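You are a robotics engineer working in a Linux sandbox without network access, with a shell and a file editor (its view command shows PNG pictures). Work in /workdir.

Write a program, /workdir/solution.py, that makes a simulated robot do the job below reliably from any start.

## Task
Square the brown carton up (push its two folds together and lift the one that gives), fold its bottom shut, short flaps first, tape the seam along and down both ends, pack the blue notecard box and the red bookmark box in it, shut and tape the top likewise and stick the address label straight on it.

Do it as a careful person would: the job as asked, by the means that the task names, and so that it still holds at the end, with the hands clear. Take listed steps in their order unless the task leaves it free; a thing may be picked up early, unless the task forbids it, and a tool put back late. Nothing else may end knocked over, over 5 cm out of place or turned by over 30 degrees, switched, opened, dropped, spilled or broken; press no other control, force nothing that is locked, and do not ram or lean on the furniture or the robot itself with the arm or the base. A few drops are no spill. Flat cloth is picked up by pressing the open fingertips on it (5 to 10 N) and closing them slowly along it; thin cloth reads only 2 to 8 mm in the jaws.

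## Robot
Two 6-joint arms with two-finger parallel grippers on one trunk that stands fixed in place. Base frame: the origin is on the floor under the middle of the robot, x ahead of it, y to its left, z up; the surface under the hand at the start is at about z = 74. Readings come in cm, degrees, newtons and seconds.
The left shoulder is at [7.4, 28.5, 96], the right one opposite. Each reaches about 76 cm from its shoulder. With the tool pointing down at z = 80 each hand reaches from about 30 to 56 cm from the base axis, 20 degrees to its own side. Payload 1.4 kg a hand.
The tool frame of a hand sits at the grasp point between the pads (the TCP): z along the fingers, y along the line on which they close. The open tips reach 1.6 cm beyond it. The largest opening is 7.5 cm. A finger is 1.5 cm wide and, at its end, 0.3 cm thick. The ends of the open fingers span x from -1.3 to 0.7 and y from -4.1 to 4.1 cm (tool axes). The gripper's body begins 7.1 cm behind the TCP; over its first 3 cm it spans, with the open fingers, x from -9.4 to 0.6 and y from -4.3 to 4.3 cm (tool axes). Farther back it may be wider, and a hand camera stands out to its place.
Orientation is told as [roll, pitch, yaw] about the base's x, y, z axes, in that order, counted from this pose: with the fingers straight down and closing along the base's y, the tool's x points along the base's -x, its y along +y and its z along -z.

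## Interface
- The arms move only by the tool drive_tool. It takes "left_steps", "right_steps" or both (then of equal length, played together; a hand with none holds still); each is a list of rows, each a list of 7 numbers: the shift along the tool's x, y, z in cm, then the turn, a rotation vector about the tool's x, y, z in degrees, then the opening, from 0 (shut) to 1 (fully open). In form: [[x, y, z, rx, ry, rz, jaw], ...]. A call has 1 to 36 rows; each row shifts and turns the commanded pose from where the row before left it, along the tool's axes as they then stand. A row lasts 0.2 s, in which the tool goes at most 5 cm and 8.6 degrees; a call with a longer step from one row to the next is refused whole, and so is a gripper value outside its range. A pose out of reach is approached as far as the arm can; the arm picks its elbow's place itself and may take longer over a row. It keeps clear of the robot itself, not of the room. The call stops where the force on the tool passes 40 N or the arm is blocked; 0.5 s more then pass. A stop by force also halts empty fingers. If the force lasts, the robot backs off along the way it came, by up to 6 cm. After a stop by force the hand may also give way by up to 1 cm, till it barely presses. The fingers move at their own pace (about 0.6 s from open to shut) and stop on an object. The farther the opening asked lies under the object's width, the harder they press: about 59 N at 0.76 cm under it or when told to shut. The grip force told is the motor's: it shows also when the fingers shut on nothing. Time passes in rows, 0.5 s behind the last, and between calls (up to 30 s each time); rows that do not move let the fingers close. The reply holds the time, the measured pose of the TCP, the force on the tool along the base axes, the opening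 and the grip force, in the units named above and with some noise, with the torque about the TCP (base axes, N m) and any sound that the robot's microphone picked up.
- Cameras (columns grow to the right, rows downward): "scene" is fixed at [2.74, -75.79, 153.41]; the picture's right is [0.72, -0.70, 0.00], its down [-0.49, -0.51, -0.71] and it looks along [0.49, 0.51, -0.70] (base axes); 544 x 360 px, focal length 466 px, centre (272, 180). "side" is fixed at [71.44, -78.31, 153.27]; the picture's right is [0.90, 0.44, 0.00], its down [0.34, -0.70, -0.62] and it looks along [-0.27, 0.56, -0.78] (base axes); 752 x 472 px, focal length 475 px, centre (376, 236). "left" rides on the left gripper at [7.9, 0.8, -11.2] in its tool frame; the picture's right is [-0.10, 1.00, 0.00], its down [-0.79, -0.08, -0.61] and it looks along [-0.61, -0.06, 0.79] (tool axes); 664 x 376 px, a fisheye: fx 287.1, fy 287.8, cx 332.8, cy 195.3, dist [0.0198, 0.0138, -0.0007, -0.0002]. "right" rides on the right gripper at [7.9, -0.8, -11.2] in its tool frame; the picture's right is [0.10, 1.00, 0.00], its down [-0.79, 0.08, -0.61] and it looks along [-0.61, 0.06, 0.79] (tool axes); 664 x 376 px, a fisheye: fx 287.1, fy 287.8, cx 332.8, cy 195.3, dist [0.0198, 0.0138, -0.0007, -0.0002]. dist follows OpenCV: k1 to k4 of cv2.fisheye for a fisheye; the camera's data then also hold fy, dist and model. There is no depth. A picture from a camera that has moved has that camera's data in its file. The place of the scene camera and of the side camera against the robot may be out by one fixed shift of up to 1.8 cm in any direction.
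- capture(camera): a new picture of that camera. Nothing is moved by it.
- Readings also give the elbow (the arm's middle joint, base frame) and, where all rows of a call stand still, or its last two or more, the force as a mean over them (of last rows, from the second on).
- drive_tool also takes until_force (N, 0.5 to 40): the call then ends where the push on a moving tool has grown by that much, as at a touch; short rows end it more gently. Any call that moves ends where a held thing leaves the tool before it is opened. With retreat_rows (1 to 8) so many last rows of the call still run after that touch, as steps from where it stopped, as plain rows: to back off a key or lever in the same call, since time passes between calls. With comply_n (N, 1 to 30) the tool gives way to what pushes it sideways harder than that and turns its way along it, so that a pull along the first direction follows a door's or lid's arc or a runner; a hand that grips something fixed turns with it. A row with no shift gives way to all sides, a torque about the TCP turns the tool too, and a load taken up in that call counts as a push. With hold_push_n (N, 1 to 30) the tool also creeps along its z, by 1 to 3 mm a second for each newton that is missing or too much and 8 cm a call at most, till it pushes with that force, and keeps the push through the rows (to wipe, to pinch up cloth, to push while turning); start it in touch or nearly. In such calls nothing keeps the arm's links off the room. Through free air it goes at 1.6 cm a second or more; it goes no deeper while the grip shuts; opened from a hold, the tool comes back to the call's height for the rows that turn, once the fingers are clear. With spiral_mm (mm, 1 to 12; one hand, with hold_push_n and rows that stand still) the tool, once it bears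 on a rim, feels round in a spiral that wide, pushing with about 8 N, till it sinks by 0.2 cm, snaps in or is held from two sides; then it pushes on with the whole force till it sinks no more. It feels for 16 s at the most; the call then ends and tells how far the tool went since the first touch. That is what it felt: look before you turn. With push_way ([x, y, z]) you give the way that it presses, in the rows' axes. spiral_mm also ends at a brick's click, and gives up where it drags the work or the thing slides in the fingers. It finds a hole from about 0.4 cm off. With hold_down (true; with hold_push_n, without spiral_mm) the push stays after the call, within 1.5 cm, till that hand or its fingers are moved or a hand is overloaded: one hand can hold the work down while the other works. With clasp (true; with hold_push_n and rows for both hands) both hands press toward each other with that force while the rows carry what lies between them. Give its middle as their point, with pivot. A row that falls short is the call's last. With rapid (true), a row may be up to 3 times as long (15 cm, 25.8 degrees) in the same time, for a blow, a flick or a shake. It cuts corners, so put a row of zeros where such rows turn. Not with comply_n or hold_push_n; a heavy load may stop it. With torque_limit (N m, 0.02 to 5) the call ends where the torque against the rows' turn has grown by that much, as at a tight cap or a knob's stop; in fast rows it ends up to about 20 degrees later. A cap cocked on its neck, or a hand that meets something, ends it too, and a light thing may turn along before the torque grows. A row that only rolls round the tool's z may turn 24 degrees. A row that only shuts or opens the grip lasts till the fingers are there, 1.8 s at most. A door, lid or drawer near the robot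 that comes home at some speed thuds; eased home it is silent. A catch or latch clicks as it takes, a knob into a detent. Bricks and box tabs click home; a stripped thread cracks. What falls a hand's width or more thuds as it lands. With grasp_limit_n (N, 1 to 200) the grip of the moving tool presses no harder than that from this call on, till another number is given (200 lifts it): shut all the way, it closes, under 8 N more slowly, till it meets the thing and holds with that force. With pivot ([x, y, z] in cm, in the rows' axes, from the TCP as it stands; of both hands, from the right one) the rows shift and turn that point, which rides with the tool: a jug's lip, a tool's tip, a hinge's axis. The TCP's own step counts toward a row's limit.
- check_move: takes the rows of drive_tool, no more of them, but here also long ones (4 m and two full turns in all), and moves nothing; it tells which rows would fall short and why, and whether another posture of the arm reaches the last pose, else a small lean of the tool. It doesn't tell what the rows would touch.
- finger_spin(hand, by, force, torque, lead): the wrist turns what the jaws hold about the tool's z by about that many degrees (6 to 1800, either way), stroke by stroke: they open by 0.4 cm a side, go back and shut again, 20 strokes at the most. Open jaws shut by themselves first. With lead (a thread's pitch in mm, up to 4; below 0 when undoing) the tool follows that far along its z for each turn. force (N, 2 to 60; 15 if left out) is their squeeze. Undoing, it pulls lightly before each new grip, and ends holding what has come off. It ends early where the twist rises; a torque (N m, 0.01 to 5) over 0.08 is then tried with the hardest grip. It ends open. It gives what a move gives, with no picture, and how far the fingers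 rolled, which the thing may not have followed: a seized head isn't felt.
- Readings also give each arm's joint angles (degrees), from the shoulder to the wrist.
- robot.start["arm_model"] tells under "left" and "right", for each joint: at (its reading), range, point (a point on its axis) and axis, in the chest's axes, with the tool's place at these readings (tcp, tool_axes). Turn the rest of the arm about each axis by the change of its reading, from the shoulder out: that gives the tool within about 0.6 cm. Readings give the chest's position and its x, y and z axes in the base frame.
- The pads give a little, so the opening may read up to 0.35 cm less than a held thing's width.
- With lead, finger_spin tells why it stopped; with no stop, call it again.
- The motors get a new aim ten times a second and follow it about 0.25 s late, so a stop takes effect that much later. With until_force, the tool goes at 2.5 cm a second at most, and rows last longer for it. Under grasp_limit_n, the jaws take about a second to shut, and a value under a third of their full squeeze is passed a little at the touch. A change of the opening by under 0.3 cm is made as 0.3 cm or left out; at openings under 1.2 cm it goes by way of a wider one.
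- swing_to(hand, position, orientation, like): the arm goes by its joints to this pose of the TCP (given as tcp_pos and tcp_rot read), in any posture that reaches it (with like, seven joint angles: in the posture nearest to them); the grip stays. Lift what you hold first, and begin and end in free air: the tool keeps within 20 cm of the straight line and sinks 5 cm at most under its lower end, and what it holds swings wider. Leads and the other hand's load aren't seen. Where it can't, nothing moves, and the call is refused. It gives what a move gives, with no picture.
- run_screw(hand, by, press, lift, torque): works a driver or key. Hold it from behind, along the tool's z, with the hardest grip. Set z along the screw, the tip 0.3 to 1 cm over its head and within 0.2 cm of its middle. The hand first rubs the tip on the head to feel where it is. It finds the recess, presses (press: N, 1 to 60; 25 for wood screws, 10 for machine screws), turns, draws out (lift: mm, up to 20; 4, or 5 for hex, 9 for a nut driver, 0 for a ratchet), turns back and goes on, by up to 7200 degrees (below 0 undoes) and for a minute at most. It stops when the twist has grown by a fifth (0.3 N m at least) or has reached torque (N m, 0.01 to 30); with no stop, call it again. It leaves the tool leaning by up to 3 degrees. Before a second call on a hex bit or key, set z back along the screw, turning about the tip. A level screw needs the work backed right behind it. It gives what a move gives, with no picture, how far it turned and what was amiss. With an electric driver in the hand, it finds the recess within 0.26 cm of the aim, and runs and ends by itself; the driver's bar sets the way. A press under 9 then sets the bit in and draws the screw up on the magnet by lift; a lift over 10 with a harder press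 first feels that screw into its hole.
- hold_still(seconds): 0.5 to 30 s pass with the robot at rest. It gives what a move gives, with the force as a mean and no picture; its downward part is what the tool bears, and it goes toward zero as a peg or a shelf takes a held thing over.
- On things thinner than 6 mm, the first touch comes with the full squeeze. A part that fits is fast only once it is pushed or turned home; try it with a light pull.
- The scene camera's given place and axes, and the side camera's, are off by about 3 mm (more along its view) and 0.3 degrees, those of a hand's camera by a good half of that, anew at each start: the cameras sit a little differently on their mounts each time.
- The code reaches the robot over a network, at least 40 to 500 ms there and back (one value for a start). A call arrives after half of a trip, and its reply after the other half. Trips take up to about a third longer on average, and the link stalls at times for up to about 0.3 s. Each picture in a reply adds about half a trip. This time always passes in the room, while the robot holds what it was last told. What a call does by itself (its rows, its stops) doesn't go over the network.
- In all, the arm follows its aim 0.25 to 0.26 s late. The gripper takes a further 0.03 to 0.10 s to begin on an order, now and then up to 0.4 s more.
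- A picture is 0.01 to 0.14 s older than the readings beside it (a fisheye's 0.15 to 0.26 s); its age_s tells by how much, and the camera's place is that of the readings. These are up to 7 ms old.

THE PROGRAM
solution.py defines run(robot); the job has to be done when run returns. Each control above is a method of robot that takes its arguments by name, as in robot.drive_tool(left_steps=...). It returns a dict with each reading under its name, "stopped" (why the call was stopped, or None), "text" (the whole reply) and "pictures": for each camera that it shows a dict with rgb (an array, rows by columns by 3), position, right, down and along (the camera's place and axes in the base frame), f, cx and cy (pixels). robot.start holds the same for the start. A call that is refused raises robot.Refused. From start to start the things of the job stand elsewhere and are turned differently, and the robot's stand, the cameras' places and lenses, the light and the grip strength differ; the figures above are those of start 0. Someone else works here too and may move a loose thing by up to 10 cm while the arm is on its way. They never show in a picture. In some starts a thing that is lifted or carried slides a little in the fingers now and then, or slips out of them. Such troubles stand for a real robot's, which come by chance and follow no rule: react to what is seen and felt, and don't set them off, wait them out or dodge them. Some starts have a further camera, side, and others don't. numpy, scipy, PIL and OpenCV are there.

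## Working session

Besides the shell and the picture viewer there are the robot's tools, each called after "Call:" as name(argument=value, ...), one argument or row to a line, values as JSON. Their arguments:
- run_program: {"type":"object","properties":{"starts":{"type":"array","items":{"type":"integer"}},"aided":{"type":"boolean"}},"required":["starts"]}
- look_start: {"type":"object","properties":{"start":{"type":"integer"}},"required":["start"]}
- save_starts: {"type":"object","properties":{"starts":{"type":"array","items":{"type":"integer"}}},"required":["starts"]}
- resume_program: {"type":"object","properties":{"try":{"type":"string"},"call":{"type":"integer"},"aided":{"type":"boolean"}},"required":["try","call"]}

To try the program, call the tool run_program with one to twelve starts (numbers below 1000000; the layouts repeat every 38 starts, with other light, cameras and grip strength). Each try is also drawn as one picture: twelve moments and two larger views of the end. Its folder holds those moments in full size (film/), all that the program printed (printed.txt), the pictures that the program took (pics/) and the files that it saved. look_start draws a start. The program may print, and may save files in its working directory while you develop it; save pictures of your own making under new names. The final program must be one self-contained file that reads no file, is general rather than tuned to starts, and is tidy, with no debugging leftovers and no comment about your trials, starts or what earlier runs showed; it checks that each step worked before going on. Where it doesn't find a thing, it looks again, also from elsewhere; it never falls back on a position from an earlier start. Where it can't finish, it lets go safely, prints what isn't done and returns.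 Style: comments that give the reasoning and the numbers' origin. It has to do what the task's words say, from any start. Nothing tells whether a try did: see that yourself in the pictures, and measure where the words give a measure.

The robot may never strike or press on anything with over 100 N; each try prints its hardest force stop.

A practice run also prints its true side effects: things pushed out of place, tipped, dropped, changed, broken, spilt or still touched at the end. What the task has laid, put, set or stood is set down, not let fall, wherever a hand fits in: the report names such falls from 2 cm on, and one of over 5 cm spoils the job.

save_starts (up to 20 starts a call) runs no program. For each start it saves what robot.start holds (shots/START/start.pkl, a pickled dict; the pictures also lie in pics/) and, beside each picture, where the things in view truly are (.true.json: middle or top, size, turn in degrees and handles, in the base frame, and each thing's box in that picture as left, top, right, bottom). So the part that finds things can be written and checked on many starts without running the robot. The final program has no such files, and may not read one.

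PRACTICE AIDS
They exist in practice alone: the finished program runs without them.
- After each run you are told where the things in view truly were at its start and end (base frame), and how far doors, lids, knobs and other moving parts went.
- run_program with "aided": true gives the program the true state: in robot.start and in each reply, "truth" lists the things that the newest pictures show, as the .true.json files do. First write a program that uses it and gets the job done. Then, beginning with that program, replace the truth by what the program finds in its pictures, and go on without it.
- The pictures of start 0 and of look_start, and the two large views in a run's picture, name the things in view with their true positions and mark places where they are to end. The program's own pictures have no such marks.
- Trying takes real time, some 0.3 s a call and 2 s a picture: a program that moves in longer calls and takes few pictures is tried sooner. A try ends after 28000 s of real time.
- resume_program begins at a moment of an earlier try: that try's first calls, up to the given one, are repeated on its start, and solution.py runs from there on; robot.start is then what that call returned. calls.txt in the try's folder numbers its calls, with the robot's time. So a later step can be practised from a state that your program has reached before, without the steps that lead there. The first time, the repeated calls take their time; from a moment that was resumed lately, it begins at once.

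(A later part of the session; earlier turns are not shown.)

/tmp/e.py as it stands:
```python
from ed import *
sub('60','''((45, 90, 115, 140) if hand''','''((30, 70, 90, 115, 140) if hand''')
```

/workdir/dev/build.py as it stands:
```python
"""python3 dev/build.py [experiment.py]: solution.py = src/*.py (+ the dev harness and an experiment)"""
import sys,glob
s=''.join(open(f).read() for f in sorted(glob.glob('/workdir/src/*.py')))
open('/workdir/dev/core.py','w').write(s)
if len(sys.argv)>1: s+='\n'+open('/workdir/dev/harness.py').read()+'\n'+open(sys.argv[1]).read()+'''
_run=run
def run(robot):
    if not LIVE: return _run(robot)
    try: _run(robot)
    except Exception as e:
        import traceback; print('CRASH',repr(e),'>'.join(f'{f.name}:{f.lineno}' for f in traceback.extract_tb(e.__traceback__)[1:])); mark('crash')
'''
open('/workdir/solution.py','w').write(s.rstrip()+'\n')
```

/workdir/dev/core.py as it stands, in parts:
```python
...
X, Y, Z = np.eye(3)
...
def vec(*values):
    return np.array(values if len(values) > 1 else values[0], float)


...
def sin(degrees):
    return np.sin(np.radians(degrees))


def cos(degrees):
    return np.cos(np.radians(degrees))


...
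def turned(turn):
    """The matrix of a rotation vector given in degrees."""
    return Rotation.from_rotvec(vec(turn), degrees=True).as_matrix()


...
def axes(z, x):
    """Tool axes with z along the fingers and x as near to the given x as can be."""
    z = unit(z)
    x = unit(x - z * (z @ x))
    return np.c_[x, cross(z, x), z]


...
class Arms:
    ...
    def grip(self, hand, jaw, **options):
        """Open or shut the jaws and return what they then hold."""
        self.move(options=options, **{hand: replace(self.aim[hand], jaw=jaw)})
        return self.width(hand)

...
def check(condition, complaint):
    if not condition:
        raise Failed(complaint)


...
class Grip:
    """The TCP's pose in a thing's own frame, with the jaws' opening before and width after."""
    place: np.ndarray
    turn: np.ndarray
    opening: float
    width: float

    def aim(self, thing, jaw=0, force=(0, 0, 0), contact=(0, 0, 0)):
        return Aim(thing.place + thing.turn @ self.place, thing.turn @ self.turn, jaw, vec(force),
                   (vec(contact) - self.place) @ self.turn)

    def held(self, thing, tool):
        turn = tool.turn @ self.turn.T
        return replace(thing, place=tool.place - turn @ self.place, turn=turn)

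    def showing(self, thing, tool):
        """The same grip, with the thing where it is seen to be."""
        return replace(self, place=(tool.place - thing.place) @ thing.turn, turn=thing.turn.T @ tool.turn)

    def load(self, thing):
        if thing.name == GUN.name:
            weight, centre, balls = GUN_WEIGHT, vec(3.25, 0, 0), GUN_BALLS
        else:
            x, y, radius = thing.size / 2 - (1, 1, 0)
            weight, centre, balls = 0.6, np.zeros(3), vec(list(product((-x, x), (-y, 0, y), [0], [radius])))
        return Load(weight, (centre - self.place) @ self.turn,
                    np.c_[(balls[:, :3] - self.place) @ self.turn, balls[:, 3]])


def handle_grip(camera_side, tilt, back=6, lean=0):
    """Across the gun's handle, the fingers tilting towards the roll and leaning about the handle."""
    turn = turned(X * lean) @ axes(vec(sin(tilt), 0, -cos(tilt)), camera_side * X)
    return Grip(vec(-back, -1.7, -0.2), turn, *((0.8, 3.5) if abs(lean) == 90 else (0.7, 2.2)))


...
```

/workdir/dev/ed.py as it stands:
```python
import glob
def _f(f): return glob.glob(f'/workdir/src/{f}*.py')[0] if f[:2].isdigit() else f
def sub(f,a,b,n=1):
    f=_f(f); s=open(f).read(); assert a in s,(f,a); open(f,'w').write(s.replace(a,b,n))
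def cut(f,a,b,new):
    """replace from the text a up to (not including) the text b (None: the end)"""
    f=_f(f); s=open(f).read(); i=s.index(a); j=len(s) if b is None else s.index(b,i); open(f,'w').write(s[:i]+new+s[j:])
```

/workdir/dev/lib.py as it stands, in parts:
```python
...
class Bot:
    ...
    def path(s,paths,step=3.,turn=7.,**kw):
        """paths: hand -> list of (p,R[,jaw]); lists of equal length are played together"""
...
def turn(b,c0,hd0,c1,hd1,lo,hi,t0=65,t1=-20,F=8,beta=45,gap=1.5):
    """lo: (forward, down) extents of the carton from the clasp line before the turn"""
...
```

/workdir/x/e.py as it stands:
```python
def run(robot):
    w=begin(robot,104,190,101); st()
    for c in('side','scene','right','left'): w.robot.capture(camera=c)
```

```bash
cd /workdir && ls runs/107_start122 | head -20; sed -n '596,650p' runs/107_start122/calls.txt | cut -c1-170; cat dev/data.py
```

```text
calls.txt
film
film.png
log.txt
pics
printed.txt
solution.py
states.pkl
views
596 1185.9 s drive_tool
597 1187.5 s drive_tool
598 1188.4 s drive_tool
599 1190.0 s drive_tool
600 1194.7 s drive_tool
601 1195.5 s swing_to
602 1199.6 s drive_tool
603 1200.4 s swing_to
604 1206.0 s drive_tool
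605 1207.1 s hold_still
606 1207.2 s capture
607 1210.0 s drive_tool
608 1211.1 s hold_still
609 1211.2 s capture
610 1212.4 s hold_still
611 1212.5 s capture
612 1212.8 s capture
613 1216.1 s drive_tool
614 1217.2 s hold_still
615 1217.4 s capture
616 1217.6 s capture
617 1220.0 s drive_tool
618 1221.1 s hold_still
619 1221.2 s capture
620 1228.0 s drive_tool
621 1229.2 s hold_still
622 1229.3 s capture
623 1229.5 s capture
624 1229.7 s capture
625 1231.3 s drive_tool
626 1232.7 s drive_tool
627 1233.9 s hold_still
628 1234.0 s capture
629 1234.2 s capture
630 1234.4 s capture
631 1236.2 s drive_tool
632 1237.1 s drive_tool
633 1238.9 s drive_tool
634 1240.2 s drive_tool
635 1242.1 s drive_tool
636 1247.3 s drive_tool
637 1252.2 s drive_tool
638 1257.5 s drive_tool
639 1258.6 s hold_still
640 1258.7 s capture
641 1258.9 s capture
642 1259.1 s capture
643 1260.7 s drive_tool
644 1262.1 s drive_tool
645 1263.2 s hold_still
646 1263.4 s capture
647 1263.6 s capture
648 1263.8 s capture
649 1265.7 s drive_tool
650 1266.5 s drive_tool
"""calibrated survey views of saved runs"""
import sys,pickle,glob,os,json; sys.path.insert(0,'/workdir/dev')
from core import *
import lib
np.set_printoptions(precision=2,suppress=True,linewidth=170)
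class Fake:
    def __init__(s,start): s.start=pickle.load(open(f'/workdir/shots/{start%38}/start.pkl','rb'))
def survey(d):
    start=int(d.split('start')[-1]); f=d+'/cal.pkl'
    r=Fake(start); a=Arms(r); e=Eyes(r,a)
    if os.path.exists(f): T,V,a.mount,e.seat=pickle.load(open(f,'rb'))
    else: T,V,e.told=pickle.load(open(d+'/views.pkl','rb'))
    W=[]
    for v in V: w=View.__new__(View); w.__dict__.update(v); W.append(w)
    if not os.path.exists(f):
        e.seat=dict(e.told); calibrate(e,W); pickle.dump((T,[w.__dict__ for w in W],a.mount,e.seat),open(f,'wb'))
    for w in W: table_in(w)
    return T,W,e

def overlay(sights,thing,k=1):
    o=[]
    for s in sights:
        im=np.clip(s.colours,0,255).astype('u1'); vt=np.stack([np.clip(-s.votes,0,1)*160,np.clip(s.votes,0,1)*200,(s.votes==0)*120],-1).astype('u1')
        cs,_=cv2.findContours(s.cover(thing.parts()),cv2.RETR_LIST,cv2.CHAIN_APPROX_NONE)
        cv2.drawContours(im,cs,-1,(0,255,255),1); cv2.drawContours(vt,cs,-1,(255,255,255),1)
        o+=[cv2.resize(x,(int(220*k),)*2) for x in(im,vt)]
    return o

def load_views(run,start,a,b):
    o=[]
    for f in sorted(glob.glob(f'/workdir/runs/{run:03d}_start{start}/views/*.pkl')):
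        if a<=int(os.path.basename(f)[:4])<=b:
            d=pickle.load(open(f,'rb')); v=View.__new__(View); v.__dict__.update(d); v.rgb=cv2.imdecode(d['rgb'],1)
            v.hidden=np.unpackbits(d['hidden'])[:v.rgb.shape[0]*v.rgb.shape[1]].reshape(v.rgb.shape[:2]); v.n=int(os.path.basename(f)[:4]); o.append(v)
    return o
def load_work(run,start,call):
    """the Work of a run at a call, without a robot"""
    import core
    G=dict(vars(core)); exec(open('/workdir/dev/harness.py').read(),G)
    n,r,T,off,stt=G['states'](run,start)[call]; w=Work.__new__(Work); w.arms=Arms(Fake(0)); w.eyes=Eyes.__new__(Eyes)
    for o,d in zip((w,w.arms,w.eyes),G['thaw'](stt)): o.__dict__.update(d)
    w.arms.reply=r; w.T=T; w.off=off
    return w
```

```bash
cd /workdir && cat src/40_room.py
```

```text
# ---------------------------------------------------------------- the workplace

def table_top(views):
    """The table as a box: only at its height do all pictures show the same mottling."""
    patterns, bare = vec([mottling(view) for view in views]).swapaxes(0, 1)
    squares = (patterns ** 2).sum(axis=0)
    shared, whole = (cv2.blur(a, (7, 7)) for a in (patterns.sum(axis=0) ** 2 - squares,
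                                                   squares * (bare.sum(axis=0) - 1)))
    alike = shared > 0.6 * whole + 1e-4
    rows, columns = (np.flatnonzero(alike.sum(axis=k) > 12 * PER_CM) for k in (1, 0))
    low, high = PLAN[rows[0], columns[0]] - 10 * Z, PLAN[rows[-1], columns[-1]]
    return Box((low + high) / 2, np.eye(3), (high - low) / 2)


def leaflet_at(foot):
    """The sheet rises 26.5 cm over 19.3 cm; the wedge under it is taken to be full."""
    turn = turned(Z * wrap(foot.yaw, 180)) @ turned(Y * -54)
    sheet = brick("leaflet", None, (33, 43, 12))
    return replace(sheet, place=foot.place + turn @ vec(15.5, 0, -6), turn=turn)


def feeder_under(label):
    """The label sticks out of its feeder towards the robot."""
    yaw = wrap(label.yaw + 90, 180)
    return FEEDER.slid((*(label.place + 3.5 * level(yaw))[:2], yaw))


def alike(first, second, cm, degrees):
    return (np.linalg.norm(first.place - second.place) < cm
            and np.linalg.norm(turn_of(first.turn @ second.turn.T)) < degrees)


def facing_as(thing, other):
    """The thing, turned end for end if it then lies more like the other."""
    return thing.slid((0, 0, 180 * (abs(wrap(thing.yaw - other.yaw)) > 90)))


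def laid(thing, x, y, yaw):
    return thing.slid((x - thing.place[0], y - thing.place[1], yaw - thing.yaw))


# Places and ways are rated by the room that they leave. The balls and boxes that stand for the
# arms and things are a little larger than those, so anything above this will do.
NO_ROOM = -1


def least(rooms, floor=NO_ROOM):
    """A rating gives one room or yields several; those after the first below the floor are spared."""
    room = np.inf
    for one in [rooms] if np.isscalar(rooms) else rooms:
        room = min(room, one)
        if room <= floor:
            break
    return room


def roomiest(candidates, rate, ample=2.0):
    """The first candidate that leaves ample room, or else the one that leaves the most, and that room."""
    best, most = None, -np.inf
    for candidate in candidates:
        room = least(rate(candidate), max(most, NO_ROOM))
        if room > most:
            best, most = candidate, room
        if room >= ample:
            break
    return best, most


def choose(what, candidates, rate, ample=2.0):
    best, room = roomiest(candidates, rate, ample)
    check(room > NO_ROOM, f"there is no room to {what}")
    return best


def best_place(thing, spots, rate, ample=2.0):
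    """The thing at the nearest spot (x, y, yaw) with ample room, or else near the roomiest; and that room."""
    spots = sorted(map(vec, spots), key=lambda s: np.linalg.norm(wrap(s - (*thing.place[:2], thing.yaw)) * (1, 1, 0.25)))
    nudges = np.r_[np.zeros((1, 3)), np.diag((1, 1, 3)), -np.diag((1, 1, 3))]
    for _ in range(5):
        spot, room = roomiest(spots, lambda spot: rate(laid(thing, *spot)), ample)
        spots = spot + nudges
    return laid(thing, *spot), room


def choose_place(what, thing, spots, rate):
    place, room = best_place(thing, spots, rate)
    check(room > NO_ROOM, f"there is no room to {what}")
    return place


def check(condition, complaint):
    if not condition:
        raise Failed(complaint)


def apart(first, second):
    """The gap between two boxes along the axis that parts them best; below 0 they overlap."""
    ways = np.c_[first.axes, second.axes].T
    reach = sum(np.abs(ways @ box.axes) @ box.half for box in (first, second))
    return (np.abs(ways @ (first.centre - second.centre)) - reach).max()


# Out of the other arm's way, with the hand high beside the trunk.
REST = vec(-50, -20, 125, 75, 0, 0)
# In the tool's frame: the middle of the part of the picture that the fingers leave free.
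GAZE = unit((-0.25, 0, 0.97))


class Work:
    """The robot with all that it has found out about the table and the things on it."""

    def __init__(self, robot):
        self.robot = robot
        self.arms = Arms(robot)
        self.eyes = Eyes(robot, self.arms)
        self.table = None
        self.things = {}
        # Each thing's place when first taken; for each laden hand, the thing as it lay and the grip.
        self.homes, self.carried = {}, {}

    @property
    def carton(self):
        return self.things["carton"]

    @property
    def edge(self):
        return self.table.centre[0] - self.table.half[0]

    def note(self, thing):
        self.things[thing.name] = thing
        return thing

    def unload(self, hand):
        self.carried.pop(hand, None)
        self.arms.load[hand] = Load()

    def supposing(self, thing):
        """The same workplace with the thing elsewhere, to plan ahead in."""
        supposed = copy(self)
        supposed.things = {**self.things, thing.name: thing}
        return supposed

    def boxes(self, *without):
        """What the arms keep clear of. A wall may stand behind the table and at its right end."""
        if self.table is None:
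            # Until it has been seen: anything up to 9 cm tall on the table, 32 cm out of reach.
            return [on_table((60, 0), 0, (84, 240, 9)), on_table((85, 0), 0, (36, 240, 32))]
        walls = [Box(self.table.centre + way * (self.table.half + 22), np.eye(3), 200 - 180 * np.abs(way))
                 for way in (X, -Y)]
        things = [thing.box() for name, thing in self.things.items() if name not in without]
        return walls + things + [self.table] * ("table" not in without)

    def ease(self, *touched, loads=None, without=(), **ways):
        """The room that the ways leave; the fingers may meet the table and the things given."""
        boxes = self.boxes("table", *without, *(thing.name for thing in touched))
        return self.arms.ease(boxes, [self.table, *(thing.box() for thing in touched)], loads, **ways)

    def gap_round(self, thing, *without):
        """The gap that the thing would keep from the others."""
        box = thing.box()
        return min(apart(box, other) for other in self.boxes("table", thing.name, *without))

    def passage(self, poses):
        """The room that a thing keeps on its way. A tight place at the start is no reason to stay there."""
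        return min(map(self.gap_round, poses[1:])) + 1.5 + max(0, 1 - self.gap_round(poses[0]))

    def over_table(self, points):
        """How far the points lie inside the table's outline."""
        return (self.table.half - np.abs(vec(points) - self.table.centre))[..., :2].min()

    def travel(self, *without, **aims):
        """Bring the hands to their aims, one after the other, clearing the way where needed."""
        def gap(hand):
            return self.arms.clearance(hand, self.arms.joints(hand, aims[hand]), [], aims[hand].jaw)

        for hand in sorted(aims, key=gap, reverse=True):
            other = other_than(hand)
            arrived = other in aims and np.allclose(self.arms.aim[other].place, aims[other].place, atol=0.1)
            if gap(hand) < 4 and not arrived and not self.arms.aim[other].force.any():
                self.rest(other)
            self.go(hand, aims[hand], *without)

    def go(self, hand, aim, *without):
        boxes, carton = self.boxes(*without), self.things.get("carton")
        if carton and carton.name not in without and carton.upper.max() > 80:
            # A way that starts among half-folded flaps may pass through them, but not through the walls.
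            boxes.append(replace(carton, upper=SHUT).box())
        self.arms.travel(hand, aim, boxes)

    def rest(self, *hands):
        for hand in hands:
            posture = Posture(self.arms.mount[hand], REST * MIRROR[hand])
            self.go(hand, Aim(posture.place, posture.turn))

    def picture(self, *cameras):
        # A hand's picture is up to 0.26 s old, so the arms have to be at rest before it.
        self.arms.reply = self.robot.hold_still(seconds=0.5)
        return [self.eyes.take(camera) for camera in cameras]

    def outlooks(self, hand, point, distance, tilts):
        """Poses from which the hand's camera sees the point, those near the present one first."""
        camera, aims = self.eyes.seat[hand][0], []
        for towards, tilt, roll in product(range(-90, 91, 15), tilts, (0, -50, 50)):
            turn = pointing(towards + (-30 if hand == "left" else 30), tilt, roll) @ axes(GAZE, X).T
            aims.append(Aim(point - turn @ (distance * GAZE + camera), turn))
        now = self.arms.joints(hand)
        return sorted(aims, key=lambda aim: np.linalg.norm(self.arms.joints(hand, aim) - now))

    def look_at(self, hand, point, distance, tilts=(20, 40), facing=Z):
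        """Take a picture from where the hand's camera has a free view of a point on a face."""
        other = other_than(hand)
        twin, radii = self.arms.balls(other, self.arms.joints(other))

        def rate(aim):
            line = np.linspace(aim.place + aim.turn @ self.eyes.seat[hand][0], point, 8)[:6]
            free = (np.linalg.norm(line[:, None] - twin, axis=-1) - radii).min() - 3
            # The robot keeps the camera 7 cm from the middle of its own upper arm.
            arm = Posture(self.arms.mount[hand], self.arms.joints(hand, aim))
            yield min(free, np.linalg.norm(np.linspace(arm.shoulder, arm.elbow, 9) - line[0], axis=1).min() - 7)
            yield self.arms.ease(self.boxes(), **{hand: aim, other: self.arms.aim[other]})

        aims = [aim for aim in self.outlooks(hand, point, distance, tilts) if aim.turn @ GAZE @ facing < -0.4]
        aim, room = roomiest(aims, rate, ample=4)
        if room < 1:
            # The other cameras have to do.
            self.rest(hand)
            return []
        self.travel(**{hand: aim})
        return self.picture(hand)

    def sights(self, thing, views, radius=None):
        """The best few sights of the thing, where it is thought to be."""
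        box = thing.box()
        # The label is seen against its feeder or the carton; all else may hide a thing or pass for it.
        behind = (FEEDER.name, "carton") if thing.name == LABEL.name else ()
        others = [other for name, other in self.things.items() if name not in (thing.name, *behind)]
        sights = [Sight(view, box.centre, radius or np.linalg.norm(box.half) + 3, thing.material, self.table, others)
                  for view in views if (box.centre - view.place) @ view.turn[:, 2] > 0]
        parts = thing.parts()
        return sorted(sights, key=lambda s: -s.weight * np.abs(s.votes * s.cover(parts)).sum())[:5]

    def fit(self, thing, views, shape=None, spread=(1, 1, 5), share=0.15):
        """The thing as the pictures show it, or None if it is not about where it was thought."""
        thing = best_fit(self.sights(thing, views), shape or thing.slid, vec(spread))
        return thing if self.match(thing, views, share) > 0.4 else None

    def match(self, thing, views, share=0.15):
        """How well the pictures agree with the thing, provided that they show that share of it."""
        match, seen = agreement(self.sights(thing, views), thing.parts())
        return match if seen > share else 0

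    def spot(self, thing, views):
        """Roughly where on the whole table the thing is."""
        others = [other for name, other in self.things.items() if name not in (thing.name, FEEDER.name)]
        return search_plan(views, thing, self.table, others)

    def search(self, thing, views):
        return self.fit(self.spot(thing, views), views)

    def fallen_gun(self, views):
        """A gun that has been dropped may lie on either face, stand on its edge or lean on something."""
        flats = [self.spot(replace(GUN, turn=turned(X * over)), views) for over in (0, 180)]
        roll = self.spot(ANY_ROLL, views).place
        sights = [sight for place in (roll, flats[1].place) for sight in self.sights(replace(GUN, place=place), views, 24)]
        guns = (replace(GUN, place=roll - turn @ ROLL, turn=turn) for turn in Rotation.random(1500, 0).as_matrix())
        guns = sorted((gun for gun in guns if gun.parts()[1][:, 2].min() > TABLE - 2), key=partial(score, sights))[-4:]
        # Lying on a face is by far the likeliest, so it wins unless another posture is clearly better.
        fits = [(best_fit(sights, gun.slid, vec(1.5, 1.5, 6)), 1.08) for gun in flats]
        fits += [(best_fit(sights, gun.tumbled, vec(1.5, 1.5, 1.5, 12, 12, 12)), 1) for gun in guns]
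        gun = max(fits, key=lambda fit: score(sights, fit[0]) * fit[1])[0]
        return gun if self.match(gun, views) > 0.5 else None

    def sweep(self, postures=SURVEY):
        """Pictures of the whole table from both hands and the fixed cameras."""
        views = []
        for hand in HANDS:
            self.rest(other_than(hand))
            for q in postures * MIRROR[hand]:
                if self.table is None or self.arms.clearance(hand, q, self.boxes()) > 3:
                    posture = Posture(self.arms.mount[hand], q)
                    self.go(hand, Aim(posture.place, posture.turn, 0))
                    views += self.picture(hand)
        self.rest(hand)
        return views + self.picture(*self.eyes.fixed)

    def inspect(self, corner=2, flaps=(), otherwise=()):
        """Look at the carton and fit its place and turn, and within those spreads its corner and upper flaps.

        If it is not about where it was thought, it is looked for all over, also in the other postures.
        """
        views = [view for hand in HANDS for view in self.look_at(hand, self.carton.box().centre, 38)]
        views += self.picture(*self.eyes.fixed)

        def fitted(carton, spread):
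            return best_fit(self.sights(carton, views), carton.bent, vec(spread, spread, 4, corner, *flaps))

        def likeliest(cartons):
            # Scores can be compared only within the same sights.
            return max(cartons, key=partial(score, [sight for one in cartons for sight in self.sights(one, views, 26)]))

        postures = (self.carton, *otherwise)
        best = likeliest([fitted(posture, 1.5) for posture in postures])
        if self.match(best, views) < 0.9:
            # Its two ends look alike, so it is taken to have turned by the smaller angle.
            spotted = (facing_as(self.spot(posture, views), posture) for posture in postures)
            best = likeliest([best, *(fitted(rough, 2.5) for rough in spotted)])
        check(self.match(best, views) > 0.7, "the carton is not as it should be")
        return self.note(best)

    def find(self, thing, views):
        """The thing where it now is: near its known place, else anywhere in these or new pictures."""
        found = self.fit(thing, views)
        if not found or self.match(found, views) < 0.75:
            if thing.name == GUN.name:
                return self.find_gun(views)
            found = max(filter(None, (found, self.search(thing, views))), default=None,
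                        key=lambda one: self.match(one, views))
        found = found or self.search(thing, self.sweep())
        check(found, f"the {thing.name} is not to be seen")
        # End for end a plain box is the same.
        return self.note(facing_as(found, thing))

    def find_gun(self, views):
        """A few pictures do for a gun that is as expected or plainly lies flat; else it takes a look from all round."""
        gun, known = self.fallen_gun(views), self.things[GUN.name]
        if not (gun and (alike(gun, known, 1.5, 8) or gun.turn[2, 2] > 0.999 and self.match(gun, views) > 0.75)):
            self.note(gun or known)
            gun = self.fallen_gun(views + self.sweep())
        check(gun, "the tape gun is not to be seen")
        return self.note(gun)

    def look_for(self, hand, name):
        """Find a thing that has been dropped."""
        self.rest(hand)
        views = self.picture(*self.eyes.fixed) + self.look_at(hand, self.things[name].place, 45)
        return self.find_gun(views) if name == GUN.name else self.find(self.things[name], views)


def survey(work):
    """Calibrate the arms and cameras, and find the table and all things on it."""
    views = work.sweep()
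    matches, error = calibrate(work.eyes, views)
    # A good fit has over a thousand matches that agree to about 0.03 of a pixel's angle times 100.
    check(matches > 300 and error < 0.1, "the arms could not be calibrated on the table's pattern")
    for hand in HANDS:
        work.arms.aim[hand] = work.arms.measured(hand)
    work.table = table_top(views)
    work.things = {}
    foot = work.search(LEAFLET_FOOT, views)
    if foot:
        work.note(leaflet_at(foot))
    for thing in (GUN, *GOODS, LABEL, lying_carton((0, 0), 0, FLAT)):
        found = work.search(thing, views) or work.search(thing, work.sweep())
        check(found, f"the {thing.name} is not to be seen")
        work.note(found)
    work.note(feeder_under(work.things[LABEL.name]))
    # End for end the flat carton has the same outline but for the slits between its flaps.
    sights = work.sights(work.carton, views)
    work.note(max((best_fit(sights, work.carton.slid((0, 0, turn)).slid, vec(0.5, 0.5, 2)) for turn in (0, 180)),
                  key=partial(score, sights)))
```

```bash
cd /workdir && cat > /tmp/a.py <<'E'
import sys; sys.path.insert(0,'/workdir/dev')
from data import *
import core
G=dict(vars(core)); exec(open('/workdir/dev/harness.py').read(),G); X=G['states'](107,'122')
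for n in (595,600,612,619,624,625,626,630,631,632,633,635,638,642,643,644,648,649):
    if n not in X: continue
    _,r,T,off,stt=X[n]; D=G['thaw'](stt); g=D[0]['things']['tape gun']; t=T.get('red tape gun')
    print(n,'bel',g.place,g.turn[:,0],g.turn[:,2],'| true',t and {k:t[k] for k in t if k in('centre','size','turn','yaw','tilt')},'w',r['right_grip_width'], r['right_tcp_pos'], r['right_tcp_rot'])
print(T['red tape gun'])
E
python3 /tmp/a.py; ls runs/107_start122/pics | tail -22
```

```text
595 bel [ 39.41 -58.61  76.9 ] [0.86 0.52 0.  ] [0. 0. 1.] | true {'centre': [60.0, -47.7, 76.9], 'size': [30.7, 12.5, 5.8], 'yaw': 105.0, 'tilt': 0} w 0.0 [50.3, -55.87, 86.3] [45.5, 14.9, -81.2]
600 bel [ 49.28 -49.79  76.9 ] [0.06 1.   0.  ] [0. 0. 1.] | true {'centre': [60.0, -47.7, 76.9], 'size': [30.7, 12.5, 5.8], 'yaw': 105.0, 'tilt': 0} w 0.0 [47.1, -57.09, 92.2] [45.0, 15.2, -81.5]
612 bel [ 49.28 -49.79  76.9 ] [0.06 1.   0.  ] [0. 0. 1.] | true {'centre': [60.0, -47.7, 76.9], 'size': [30.7, 12.5, 5.8], 'yaw': 105.0, 'tilt': 0} w 0.0 [32.84, -27.19, 100.47] [30.1, -12.1, -17.6]
619 bel [ 49.28 -49.79  76.9 ] [0.06 1.   0.  ] [0. 0. 1.] | true {'centre': [60.0, -47.7, 76.9], 'size': [30.7, 12.5, 5.8], 'yaw': 105.0, 'tilt': 0} w 0.0 [33.53, -44.81, 104.54] [-0.5, -24.7, -12.9]
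624 bel [ 60.   -47.75  76.9 ] [-0.26  0.97  0.  ] [0. 0. 1.] | true {'centre': [60.0, -47.7, 76.9], 'size': [30.7, 12.5, 5.8], 'yaw': 105.0, 'tilt': 0} w 5.29 [57.88, -51.98, 83.89] [35.4, -13.4, -81.3]
625 bel [ 60.01 -48.07  76.9 ] [-0.25  0.97  0.  ] [0. 0. 1.] | true {'centre': [60.0, -47.7, 76.9], 'size': [30.7, 12.5, 5.8], 'yaw': 105.0, 'tilt': 0} w 5.29 [60.12, -52.82, 80.63] [35.3, -13.3, -81.6]
626 bel [ 60.01 -48.07  76.9 ] [-0.25  0.97  0.  ] [0. 0. 1.] | true {'centre': [60.0, -47.7, 76.9], 'size': [30.7, 12.5, 5.8], 'yaw': 105.0, 'tilt': 0} w 5.29 [63.24, -53.5, 77.17] [35.7, -13.5, -81.7]
630 bel [ 60.01 -48.07  76.9 ] [-0.25  0.97  0.  ] [0. 0. 1.] | true {'centre': [60.0, -47.7, 76.9], 'size': [30.7, 12.5, 5.8], 'yaw': 105.0, 'tilt': 0} w 5.29 [63.3, -53.43, 77.2] [35.8, -13.6, -81.7]
631 bel [ 60.01 -48.07  76.9 ] [-0.25  0.97  0.  ] [0. 0. 1.] | true {'centre': [60.0, -47.7, 76.9], 'size': [30.7, 12.5, 5.8], 'yaw': 105.0, 'tilt': 1} w 3.61 [63.25, -53.54, 77.21] [35.4, -13.7, -81.6]
632 bel [ 60.01 -48.07  76.9 ] [-0.25  0.97  0.  ] [0. 0. 1.] | true {'centre': [60.0, -47.7, 76.9], 'size': [30.7, 12.5, 5.8], 'yaw': 105.0, 'tilt': 1} w 3.61 [63.25, -53.54, 77.21] [35.4, -13.7, -81.6]
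633 bel [ 60.01 -48.07  76.9 ] [-0.25  0.97  0.  ] [0. 0. 1.] | true {'centre': [60.0, -47.7, 76.9], 'size': [30.7, 12.5, 5.8], 'yaw': 105.0, 'tilt': 1} w 3.61 [63.25, -53.54, 77.21] [35.4, -13.7, -81.6]
635 bel [ 60.01 -48.07  76.9 ] [-0.25  0.97  0.  ] [0. 0. 1.] | true {'centre': [60.1, -47.6, 76.9], 'size': [30.7, 12.5, 5.8], 'yaw': 105.0, 'tilt': 0} w 5.12 [60.41, -52.83, 83.82] [35.2, -13.6, -81.7]
638 bel [ 60.01 -48.07  76.9 ] [-0.25  0.97  0.  ] [0. 0. 1.] | true {'centre': [60.1, -47.6, 76.9], 'size': [30.7, 12.5, 5.8], 'yaw': 105.0, 'tilt': 0} w 5.12 [57.66, -52.37, 83.76] [35.0, -13.1, -82.1]
642 bel [ 60.01 -48.07  76.9 ] [-0.25  0.97  0.  ] [0. 0. 1.] | true {'centre': [60.1, -47.6, 76.9], 'size': [30.7, 12.5, 5.8], 'yaw': 105.0, 'tilt': 0} w 5.12 [57.66, -52.39, 83.78] [35.1, -13.1, -82.1]
643 bel [ 60.18 -47.84  76.9 ] [-0.26  0.96  0.  ] [0. 0. 1.] | true {'centre': [60.1, -47.6, 76.9], 'size': [30.7, 12.5, 5.8], 'yaw': 105.0, 'tilt': 0} w 5.12 [60.44, -52.6, 80.8] [35.3, -13.2, -81.3]
644 bel [ 60.18 -47.84  76.9 ] [-0.26  0.96  0.  ] [0. 0. 1.] | true {'centre': [60.1, -47.6, 76.9], 'size': [30.7, 12.5, 5.8], 'yaw': 105.0, 'tilt': 0} w 5.12 [63.41, -53.14, 77.1] [35.6, -13.3, -81.3]
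648 bel [ 60.18 -47.84  76.9 ] [-0.26  0.96  0.  ] [0. 0. 1.] | true {'centre': [60.1, -47.6, 76.9], 'size': [30.7, 12.5, 5.8], 'yaw': 105.0, 'tilt': 0} w 5.12 [63.42, -53.15, 77.12] [35.6, -13.4, -81.3]
649 bel [ 60.18 -47.84  76.9 ] [-0.26  0.96  0.  ] [0. 0. 1.] | true {'centre': [60.1, -47.6, 76.9], 'size': [30.7, 12.5, 5.8], 'yaw': 105.0, 'tilt': 0} w 3.66 [63.42, -53.16, 76.92] [35.4, -13.3, -81.3]
{'name': 'red tape gun', 'centre': [60.1, -47.6, 76.9], 'size': [30.7, 12.5, 5.8], 'yaw': 105.0, 'tilt': 0, 'foot_top_z': [74.0, 79.8], 'handles': [[64.2, -56.2, 76.9]]}
666_scene.json
666_scene.png
667_side.json
667_side.png
671_right.json
671_right.png
672_scene.json
672_scene.png
673_side.json
673_side.png
683_right.json
683_right.png
684_scene.json
684_scene.png
685_side.json
685_side.png
689_right.json
689_right.png
690_scene.json
690_scene.png
691_side.json
691_side.png
```

```bash
cd /workdir && grep -n "\.width\b[^(]" src/*.py; grep -n "Grip(" src/*.py dev/harness.py dev/mock.py; grep -n "\.width\b[^(]" dev/harness.py dev/mock.py; grep -n "def job" -A32 dev/harness.py
```

```text
src/50_carry.py:99:    check(abs(width - grip.width) < 0.7, f"the {hand} hand has missed the {name}")
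src/50_carry.py:127:    check(abs(arms.width(hand) - grip.width) < 0.7, f"the {thing.name} is no longer in the {hand} hand")
src/77_pack.py:62:    stuck = height > way[-1].place[2] + 1.2 and abs(arms.width("left") - grip.width) < 0.7
src/77_pack.py:66:        arms.grip("left", (grip.width + 0.8) / OPENING, grasp_limit_n=200)
src/90_job.py:10:        if thing and abs(arms.width(hand) - grip.width) < 0.7:
src/50_carry.py:38:    return Grip(vec(-back, -1.7, -0.2), turn, *((0.8, 3.5) if abs(lean) == 90 else (0.7, 2.2)))
src/50_carry.py:46:FETCHING += [Grip(ROLL + 4.4 * level(whence), axes(-level(whence), level(whence + side)), 1, 5.1)
src/50_carry.py:57:    return [Grip(Z * height / 2, pointing(towards, tilt), (width + 1.9) / OPENING, width)
src/80_label.py:25:    return Grip((BITE - LABEL.size[1] / 2) * Y - turn @ TIP, turn, 0.4, 0)
135:def job(robot,run=None,call=None,start='*',first=0,last=99):
136-    """the steps first..last with marks"""
137-    w=begin(robot,run,call,start); inspect=Work.inspect; match=Work.match; M=[]
138-    def spy(s,*a,**k):
139-        M.clear(); r=inspect(s,*a,**k)
140-        if LIVE: print(f'   #{S.n} seen',f1(r.place),f'hd{r.yaw:.0f} c{r.corner:.0f}',r.upper.round().astype(int),f'm{M[-1]:.2f}'+('!'*(len(M)>3)),truth())
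141-        return r
142-    def spy2(s,*a): M.append(match(s,*a)); return M[-1]
143-    Work.inspect=spy; Work.match=spy2
144-    carry0=carry
145-    def carry1(work,hand,name,way):
146-        q=vec([work.arms.joints(hand,a) for a in way[1:]]); e=min(slack(q).min()/4,work.arms.clearance(hand,q,work.boxes(name)).min())
147-        if e<=0.5: print(f'> #{S.n} carry {name[:4]} by travel {e:.1f}',why(work,without=[name],**{hand:way[1:]}))
148-        carry0(work,hand,name,way)
149-    globals()['carry']=carry1
150-    for k,(what,step,*a) in enumerate(STEPS):
151-        if not first<=k<=last: continue
152-        try: persist(w,step,*a,tries=4 if LIVE else 1)
153-        except Failed as e: print(f'Not done {k} {what}: {e} #{S.n}'); break
154-        if k==0 and LIVE: offset()
155-        mark(f'{k} {step.__name__}')
156-    if last==99 and LIVE: free_hands(w); verdict()
157-def verdict():
158-    try:
159-        c,d,n,u=tframe(); t=S.T['address label']; d=d*np.sign(d@level(W.carton.yaw)); p=(vec(t['centre'])+S.off-c)@np.c_[d,np.cross(Z,d),Z]
160-        print('> label',f1(p),f"turn{wrap(t['yaw']-heading(d)+90,180):.1f} tilt{t['tilt']} z{t['foot_top_z']}")
161-    except KeyError as e: print('> no truth',e)
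162-def truth():
163-    try: c,d,n,u=tframe()
164-    except KeyError: return ''
165-    g=lambda n:f"{S.T.get('brown carton '+n,{}).get('now',np.nan):.0f}"
166-    return f"| {f1(c)} hd{heading(d):.0f} sh{g('left wall')} B:"+','.join(g(w+' bottom flap') for w in('left','right','front','back'))+' T:'+','.join(g(w+' top flap') for w in('left','right','front','back'))
```

```bash
cd /workdir && PYTHONPATH=dev python3 - <<'E'
from ed import *
sub('50','''    """The TCP's pose in a thing's own frame, with the jaws' opening before and width after."""
    place: np.ndarray
    turn: np.ndarray
    opening: float
    width: float
''','''    """The TCP's pose in a thing's own frame, with the jaws' opening before and width after.

    Pads that close askew stand wider by the excess, unless the thing twists into line with them.
    """
    place: np.ndarray
    turn: np.ndarray
    opening: float
    width: float
    excess: float = 0.0

    def holds(self, width):
        return -0.7 < width - self.width < self.excess + 0.7
''')
sub('50','''    """Across the gun's handle, the fingers tilting towards the roll and leaning about the handle."""
    turn = turned(X * lean) @ axes(vec(sin(tilt), 0, -cos(tilt)), camera_side * X)
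    return Grip(vec(-back, -1.7, -0.2), turn, *((0.8, 3.5) if abs(lean) == 90 else (0.7, 2.2)))
''','''    """Across the gun's handle of 2.2 by 3.5 cm, the fingers tilting towards the roll and leaning about the handle."""
    turn = turned(X * lean) @ axes(vec(sin(tilt), 0, -cos(tilt)), camera_side * X)
    width, across = 3.5 if abs(lean) == 90 else 2.2, 2.2 * abs(cos(lean)) + 3.5 * abs(sin(lean))
    return Grip(vec(-back, -1.7, -0.2), turn, 0.7 if across < 3 else 0.8, width, across - width)
''')
sub('50','check(abs(width - grip.width) < 0.7, f','check(grip.holds(width), f')
sub('50','check(abs(arms.width(hand) - grip.width) < 0.7, f','check(grip.holds(arms.width(hand)), f')
sub('77','abs(arms.width("left") - grip.width) < 0.7','grip.holds(arms.width("left"))')
sub('90','abs(arms.width(hand) - grip.width) < 0.7','grip.holds(arms.width(hand))')
sub('90','tries=5','tries=7')
E
sed -i 's/tries=4 if LIVE/tries=7 if LIVE/' dev/harness.py
echo 'NOSIDE=()
def run(robot): trace(); job(robot,107,612,122,14,99)' > x/e.py; python3 dev/build.py x/e.py; grep -n "def begin" -A22 dev/harness.py
```

```text
44:def begin(robot,run=None,call=None,start='*'):
45-    global S,ARMS,W
46-    if LIVE: sys.stdout=open('log.txt','w',buffering=1)
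47-    S=Spy(robot)
48-    if LIVE and run is None and int(os.getcwd().split('start')[-1].split('/')[0]) in NOSIDE:
49-        S.start={**S.start,'pictures':{k:v for k,v in S.start['pictures'].items() if k!='side'}}; print('no side camera')
50-    if run is None: W=Work(S)
51-    else:
52-        S.n,r,T,S.off,stt=states(run,start)[call]; S.T={**T,**S.T}
53-        if not LIVE: robot.resume(r,thaw(stt)[1]['command']); S.start=S.r=robot.start
54-        W=Work.__new__(Work); W.robot=S; W.arms=Arms(S); W.eyes=Eyes.__new__(Eyes); W.eyes.robot,W.eyes.arms=S,W.arms
55-        for o,d in zip((W,W.arms,W.eyes),thaw(stt)): o.__dict__.update(d)
56-    S.work=W; ARMS=W.arms
57-    take=W.eyes.take
58-    def keep(c):
59-        v=take(c)
60-        if LIVE and W.table is not None:
61-            os.makedirs('views',exist_ok=True); d={k:x for k,x in vars(v).items() if k!='rgb'}; d['hidden']=np.packbits(v.hidden); d['rgb']=cv2.imencode('.png',v.rgb)[1]
62-            pickle.dump(d,open(f'views/{S.n:04d}_{c}.pkl','wb'))
63-        return v
64-    Eyes.take_=getattr(Eyes,'take_',Eyes.take); take=lambda c:Eyes.take_(W.eyes,c); Eyes.take=lambda s,c:keep(c)
65-    return W
66-def mark(tag):
```

Call:
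resume_program(
  try="107_start122",
  call=612,
  aided=true,
)

```text
start 122: the program ran to its end; ended at 1545 s after 177 calls; force stops 0; side effects: none; picture: runs/108_start122/film.png
truly, at the start (base frame, cm): brown carton middle [41.9, -12.1, 74.2], turned -96.0 degrees; blue notecard box middle [35.6, 11.3, 75.6], turned -56.0 degrees; brown carton inside top [37.7, -11.6, 81.6], turned -96.0 degrees; red bookmark box middle [38.7, 27.1, 75.3], turned -160.0 degrees; address label middle [57.9, 4.0, 81.5], turned -74.0 degrees; brown carton front bottom flap middle [33.5, -11.1, 74.2], turned to 0.0 degrees (shut 90.0, open 0.0); brown carton left bottom flap middle [34.2, -7.9, 74.8], turned to 0.0 degrees (shut 90.0, open 0.0); brown carton back bottom flap middle [31.8, -25.5, 75.1], turned to 0.0 degrees (shut 90.0, open 0.0); brown carton left wall middle [42.3, -8.8, 74.8], turned to 2.0 degrees (shut 90.0, open 0.0); brown carton right bottom flap middle [31.9, -28.8, 74.4], turned to -0.0 degrees (shut 90.0, open 0.0); brown carton back wall middle [40.3, -26.5, 75.1], turned to 178.0 degrees (shut 90.0, open 0.0); brown carton right wall middle [39.9, -29.7, 74.4], turned to 2.0 degrees (shut 90.0, open 0.0); brown carton left top flap middle [50.4, -9.7, 74.8], turned to 0.0 degrees (shut 90.0, open 0.0); brown carton front top flap middle [50.4, -13.0, 74.2], turned to 0.0 degrees (shut 90.0, open 0.0); brown carton back top flap middle [48.8, -27.4, 75.1], turned to 0.0 degrees (shut 90.0, open 0.0); brown carton right top flap middle [48.0, -30.6, 74.4], turned to -0.0 degrees (shut 90.0, open 0.0)
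truly, at the end (base frame, cm): brown carton middle [48.4, -12.8, 79.0], turned -50.0 degrees; address label middle [40.2, -19.8, 84.0], turned -140.0 degrees; brown carton back wall middle [37.2, -22.5, 79.0], turned to 91.7 degrees (shut 90.0, open 0.0); brown carton back top flap middle [40.1, -20.2, 83.8], turned to 90.3 degrees (shut 90.0, open 0.0); red tape gun middle [44.7, -47.7, 76.9], turned 9.0 degrees; brown carton right top flap middle [47.2, -23.1, 83.4], turned to 89.9 degrees (shut 90.0, open 0.0); brown carton left top flap middle [38.5, -12.2, 83.4], turned to 89.9 degrees (shut 90.0, open 0.0); brown carton back bottom flap middle [40.1, -20.2, 74.2], turned to 90.0 degrees (shut 90.0, open 0.0); brown carton left wall middle [36.0, -9.4, 79.0], turned to 88.3 degrees (shut 90.0, open 0.0); brown carton right wall middle [49.6, -25.9, 79.0], turned to 88.3 degrees (shut 90.0, open 0.0); brown carton front top flap middle [45.6, -15.1, 83.8], turned to 90.2 degrees (shut 90.0, open 0.0)
truly, parts that move: brown carton front bottom flap turns from 90 (shut) to 0 (open) degrees: 0 at the start, -0.8 to 90.3 on the way, 90 at the end; brown carton left bottom flap turns from 90 (shut) to 0 (open) degrees: 0 at the start, -18.2 to 143.5 on the way, 89.7 at the end; brown carton back bottom flap turns from 90 (shut) to 0 (open) degrees: 0 at the start, -26.7 to 90.3 on the way, 90 at the end; brown carton left wall turns from 90 (shut) to 0 (open) degrees: 2 at the start, 2 to 101.5 on the way, 88.3 at the end; brown carton right bottom flap turns from 90 (shut) to 0 (open) degrees: -0 at the start, -1.3 to 145 on the way, 89.7 at the end; brown carton back wall turns from 90 (shut) to 0 (open) degrees: 178 at the start, 78.5 to 178 on the way, 91.7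 at the end; brown carton right wall turns from 90 (shut) to 0 (open) degrees: 2 at the start, 2 to 101.5 on the way, 88.3 at the end; brown carton left top flap turns from 90 (shut) to 0 (open) degrees: 0 at the start, -8.4 to 143.4 on the way, 89.9 at the end
```

```bash
cd /workdir && ./lg 108 | tail -20; ls runs | tail -2
```

```text
#744 press_la c[42.6 -17.6 79.0] hd129 th-90 sh88 T:90,90,90,90 R e[-0.1 -0.1 -0.1] F[0.1 0.2 0] w3.0
#745 press_la c[42.6 -17.6 79.0] hd129 th-90 sh88 T:90,90,90,90 R e[-0.1 0 -0.1] F[0 -0.1 0.6] w3.0
 =16@745
#756 pick c[42.6 -17.6 79.0] hd129 th-90 sh88 T:90,90,90,90 R e[-0.1 -0.1 0.4] F[0.7 0.1 -1.6] w5.3
#757 pick c[42.6 -17.6 79.0] hd129 th-90 sh88 T:90,90,90,90 R e[0 -0.1 0.4] F[0.5 0.1 -1.5] w5.3
#762 grip c[42.6 -17.6 79.0] hd129 th-90 sh88 T:90,90,90,90 R e[0 -0.1 0.4] F[0.6 0.2 -1.5] w2.2
#763 shift c[42.6 -17.6 79.0] hd129 th-90 sh88 T:90,90,90,90 R e[-0.1 0.2 -0.3] F[0.1 0.1 5.4] w2.2
#764 carry c[42.6 -17.6 79.0] hd129 th-90 sh88 T:90,90,90,90 R e[0.1 0 0.1] F[0.6 0.1 3.9] w2.2
#765 put c[42.6 -17.6 79.0] hd129 th-90 sh88 T:90,90,90,90 R e[0.2 0 0.5] F[1.4 0.1 2.0] w2.2
#766 put c[42.6 -17.6 79.0] hd129 th-90 sh88 T:90,90,90,90 R e[0.1 -0.1 0.3] F[0.7 0.2 -1.6] w2.2
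#767 grip c[42.6 -17.6 79.0] hd129 th-90 sh88 T:90,90,90,90 R e[0.1 -0.1 0.3] F[0.6 0.2 -1.6] w5.3
#768 put c[42.6 -17.6 79.0] hd129 th-90 sh88 T:90,90,90,90 R e[-0.2 0.3 -0.3] F[-0.3 -0.2 0.9] w5.3
 =17@768
 #777 seen [42.7 -17.7 79.0] hd129 c88 [90 90 90 90] m0.99 | [42.6 -17.6 79.0] hd129 sh88 T:90,90,90,90
 =18@783
#784 free_han c[42.6 -17.6 79.0] hd129 th-90 sh88 T:90,90,90,90 L e[0.1 0 -0.2] F[-0.1 0.1 0.4] w3.3
#785 free_han c[42.6 -17.6 79.0] hd129 th-90 sh88 T:90,90,90,90 L e[0 -0.1 0.2] F[0.1 -0.1 -0.3] w3.3
#786 free_han c[42.6 -17.6 79.0] hd129 th-90 sh88 T:90,90,90,90 R e[-0.1 0.1 0] F[0.1 -0.1 -0.1] w6.8
#787 free_han c[42.6 -17.6 79.0] hd129 th-90 sh88 T:90,90,90,90 R e[0 0 -0.1] F[0 -0.1 0.5] w6.8
> label [0 3.4 5.0] turn0.5 tilt0 z[83.9, 84.0]
107_start130
108_start122
```

```bash
cd /workdir && ./lg 108 | head -32 | cut -c1-150; ./lg 108 | grep -E "Trying|Looking|STOP|Not done"; ./lg 107:127 | sed -n 1,14p
```

```text
--- 108_start122
#679 pick c[42.6 -17.6 79.0] hd129 th-90 sh88 T:90,90,90,90 R e[-0.2 -0.1 0.3] F[1.3 0 -1.2] w6.0
#680 pick c[42.6 -17.6 79.0] hd129 th-90 sh88 T:90,90,90,90 R e[0 -0.1 0.7] F[1.1 0.3 -1.6] w6.0
#685 grip c[42.6 -17.6 79.0] hd129 th-90 sh88 T:90,90,90,90 R e[0 -0.2 0.8] F[1.0 0.4 -1.6] w3.6
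#686 shift c[42.6 -17.6 79.0] hd129 th-90 sh88 T:90,90,90,90 R e[-0.1 0.1 -0.4] F[-0.9 0.3 5.4] w2.2
#687 carry c[42.6 -17.6 79.0] hd129 th-90 sh88 T:90,90,90,90 R e[0.2 -0.2 0.3] F[0.9 -0.1 3.4] w2.2
#688 put c[42.6 -17.6 79.0] hd129 th-90 sh88 T:90,90,90,90 R e[1.2 -1.8 2.5] F[3.0 -0.1 -1.7] w2.2
#689 put c[42.6 -17.6 79.0] hd129 th-90 sh88 T:90,90,90,90 R e[1.1 -1.9 2.4] F[2.3 0 -5.3] w2.2
#690 grip c[42.6 -17.6 79.0] hd129 th-90 sh88 T:90,90,90,90 R e[0.7 -1.0 1.3] F[1.4 -0.1 -3.4] w6.0
#691 put c[42.6 -17.6 79.0] hd129 th-90 sh88 T:90,90,90,90 R e[0 -0.1 -0.1] F[-0.7 1.1 1.4] w6.0
 #698 seen [42.7 -17.7 79.0] hd129 c89 [90 90 90 90] m0.96 | [42.6 -17.6 79.0] hd129 sh88 T:90,90,90,90
 =14@708
#717 stick_la c[42.6 -17.6 79.0] hd129 th-90 sh88 T:90,90,90,90 L e[0.1 0.1 0.3] F[0.6 -0.3 -0.5] w3.0
#718 stick_la c[42.6 -17.6 79.0] hd129 th-90 sh88 T:90,90,90,90 L e[0.1 -0.1 0.3] F[0.8 -0.3 -0.6] w0.0
#719 stick_la c[42.6 -17.6 79.0] hd129 th-90 sh88 T:90,90,90,90 L e[0 0 -0.4] F[-2.0 0.8 1.2] w0.0
#720 carry c[42.6 -17.6 79.0] hd129 th-90 sh88 T:90,90,90,90 L e[0.3 0.2 0.2] F[-0.1 -0.9 -0.4] w0.0
#724 stick_la c[42.6 -17.6 79.0] hd129 th-90 sh88 T:90,90,90,90 L e[0.3 0.1 0.3] F[0 -1.3 -0.8] w0.0
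#726 stick_la c[42.6 -17.6 79.0] hd129 th-90 sh88 T:90,90,90,90 R e[0.1 0.1 0.3] F[0 0.3 -7.1] w3.0
#727 stick_la c[42.6 -17.6 79.0] hd129 th-90 sh88 T:90,90,90,90 L e[0.2 0.3 0.1] F[0.3 -2.1 -1.0] w0.0
#728 grip c[42.6 -17.6 79.0] hd129 th-90 sh88 T:90,90,90,90 L e[0.4 -0.1 0.7] F[0.1 -1.1 -1.0] w1.8
#729 stick_la c[42.6 -17.6 79.0] hd129 th-90 sh88 T:90,90,90,90 L e[0.1 0 -0.3] F[-0.4 1.1 0.8] w1.8
 =15@729
#731 press_la c[42.6 -17.6 79.0] hd129 th-90 sh88 T:90,90,90,90 R e[-0.1 0 -0.2] F[-0.1 -0.2 1.1] w3.0
#733 press_la c[42.6 -17.6 79.0] hd129 th-90 sh88 T:90,90,90,90 R e[-0.4 -0.4 0.2] F[0.7 1.2 -8.0] w3.0
#734 press_la c[42.6 -17.6 79.0] hd129 th-90 sh88 T:90,90,90,90 R e[-0.2 0 -0.3] F[0 -0.3 1.3] w3.0
#735 press_la c[42.6 -17.6 79.0] hd129 th-90 sh88 T:90,90,90,90 R e[-0.4 -0.3 0.3] F[0.7 1.2 -8.1] w3.0
#736 press_la c[42.6 -17.6 79.0] hd129 th-90 sh88 T:90,90,90,90 R e[-0.1 0 -0.2] F[0.1 -0.1 0.6] w3.0
#737 press_la c[42.6 -17.6 79.0] hd129 th-90 sh88 T:90,90,90,90 R e[-0.3 -0.3 0.3] F[0.7 1.2 -8.2] w3.0
#738 press_la c[42.6 -17.6 79.0] hd129 th-90 sh88 T:90,90,90,90 R e[-0.1 0 -0.2] F[0 -0.3 0.9] w3.0
#739 press_la c[42.6 -17.6 79.0] hd129 th-90 sh88 T:90,90,90,90 R e[-0.5 -0.2 0.3] F[0.8 1.2 -8.3] w3.0
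#740 press_la c[42.6 -17.6 79.0] hd129 th-90 sh88 T:90,90,90,90 R e[-0.1 0 -0.1] F[0 0 0.3] w3.0
#741 press_la c[42.6 -17.6 79.0] hd129 th-90 sh88 T:90,90,90,90 R e[-0.4 -0.3 0.3] F[0.9 1.4 -8.8] w3.0
--- 107_start127
offset [0.3 0.4 0]
 =0@56 =1@56 =2@92
 #161 STOP stopped in row 12 (left hand): the arm was blocked (hand on something outside); the commanded pose is now the measured one
 #177 seen [36.3 -16.3 81.3] hd68 c81 [0 0 0 0] m0.98 | [36.4 -16.0 81.5] hd68 sh82 B:1,-1,1,-0 T:7,-0,0,-1
 =3@177
 #195 seen [38.7 -17.7 86.2] hd128 c106 [0 0 0 0] m0.99 | [38.6 -17.8 86.1] hd129 sh73 B:1,-1,1,-8 T:7,-0,0,-1
 =4@195
 #239 seen [37.9 -17.9 86.2] hd128 c92 [79 86 -1 -9] m0.96 | [37.9 -17.8 86.1] hd128 sh88 B:80,80,-0,-6 T:7,-0,0,1
 =5@239
 #271 seen [37.9 -17.6 86.2] hd129 c92 [84 86 46 47] m0.95 | [37.9 -17.5 86.1] hd128 sh89 B:88,88,47,48 T:7,-0,0,2
 =6@271
 #363 seen [37.9 -17.5 86.2] hd128 c92 [90 90 90 90] m0.99 | [37.8 -17.5 86.1] hd128 sh89 T:7,-0,1,2
 =7@372
```

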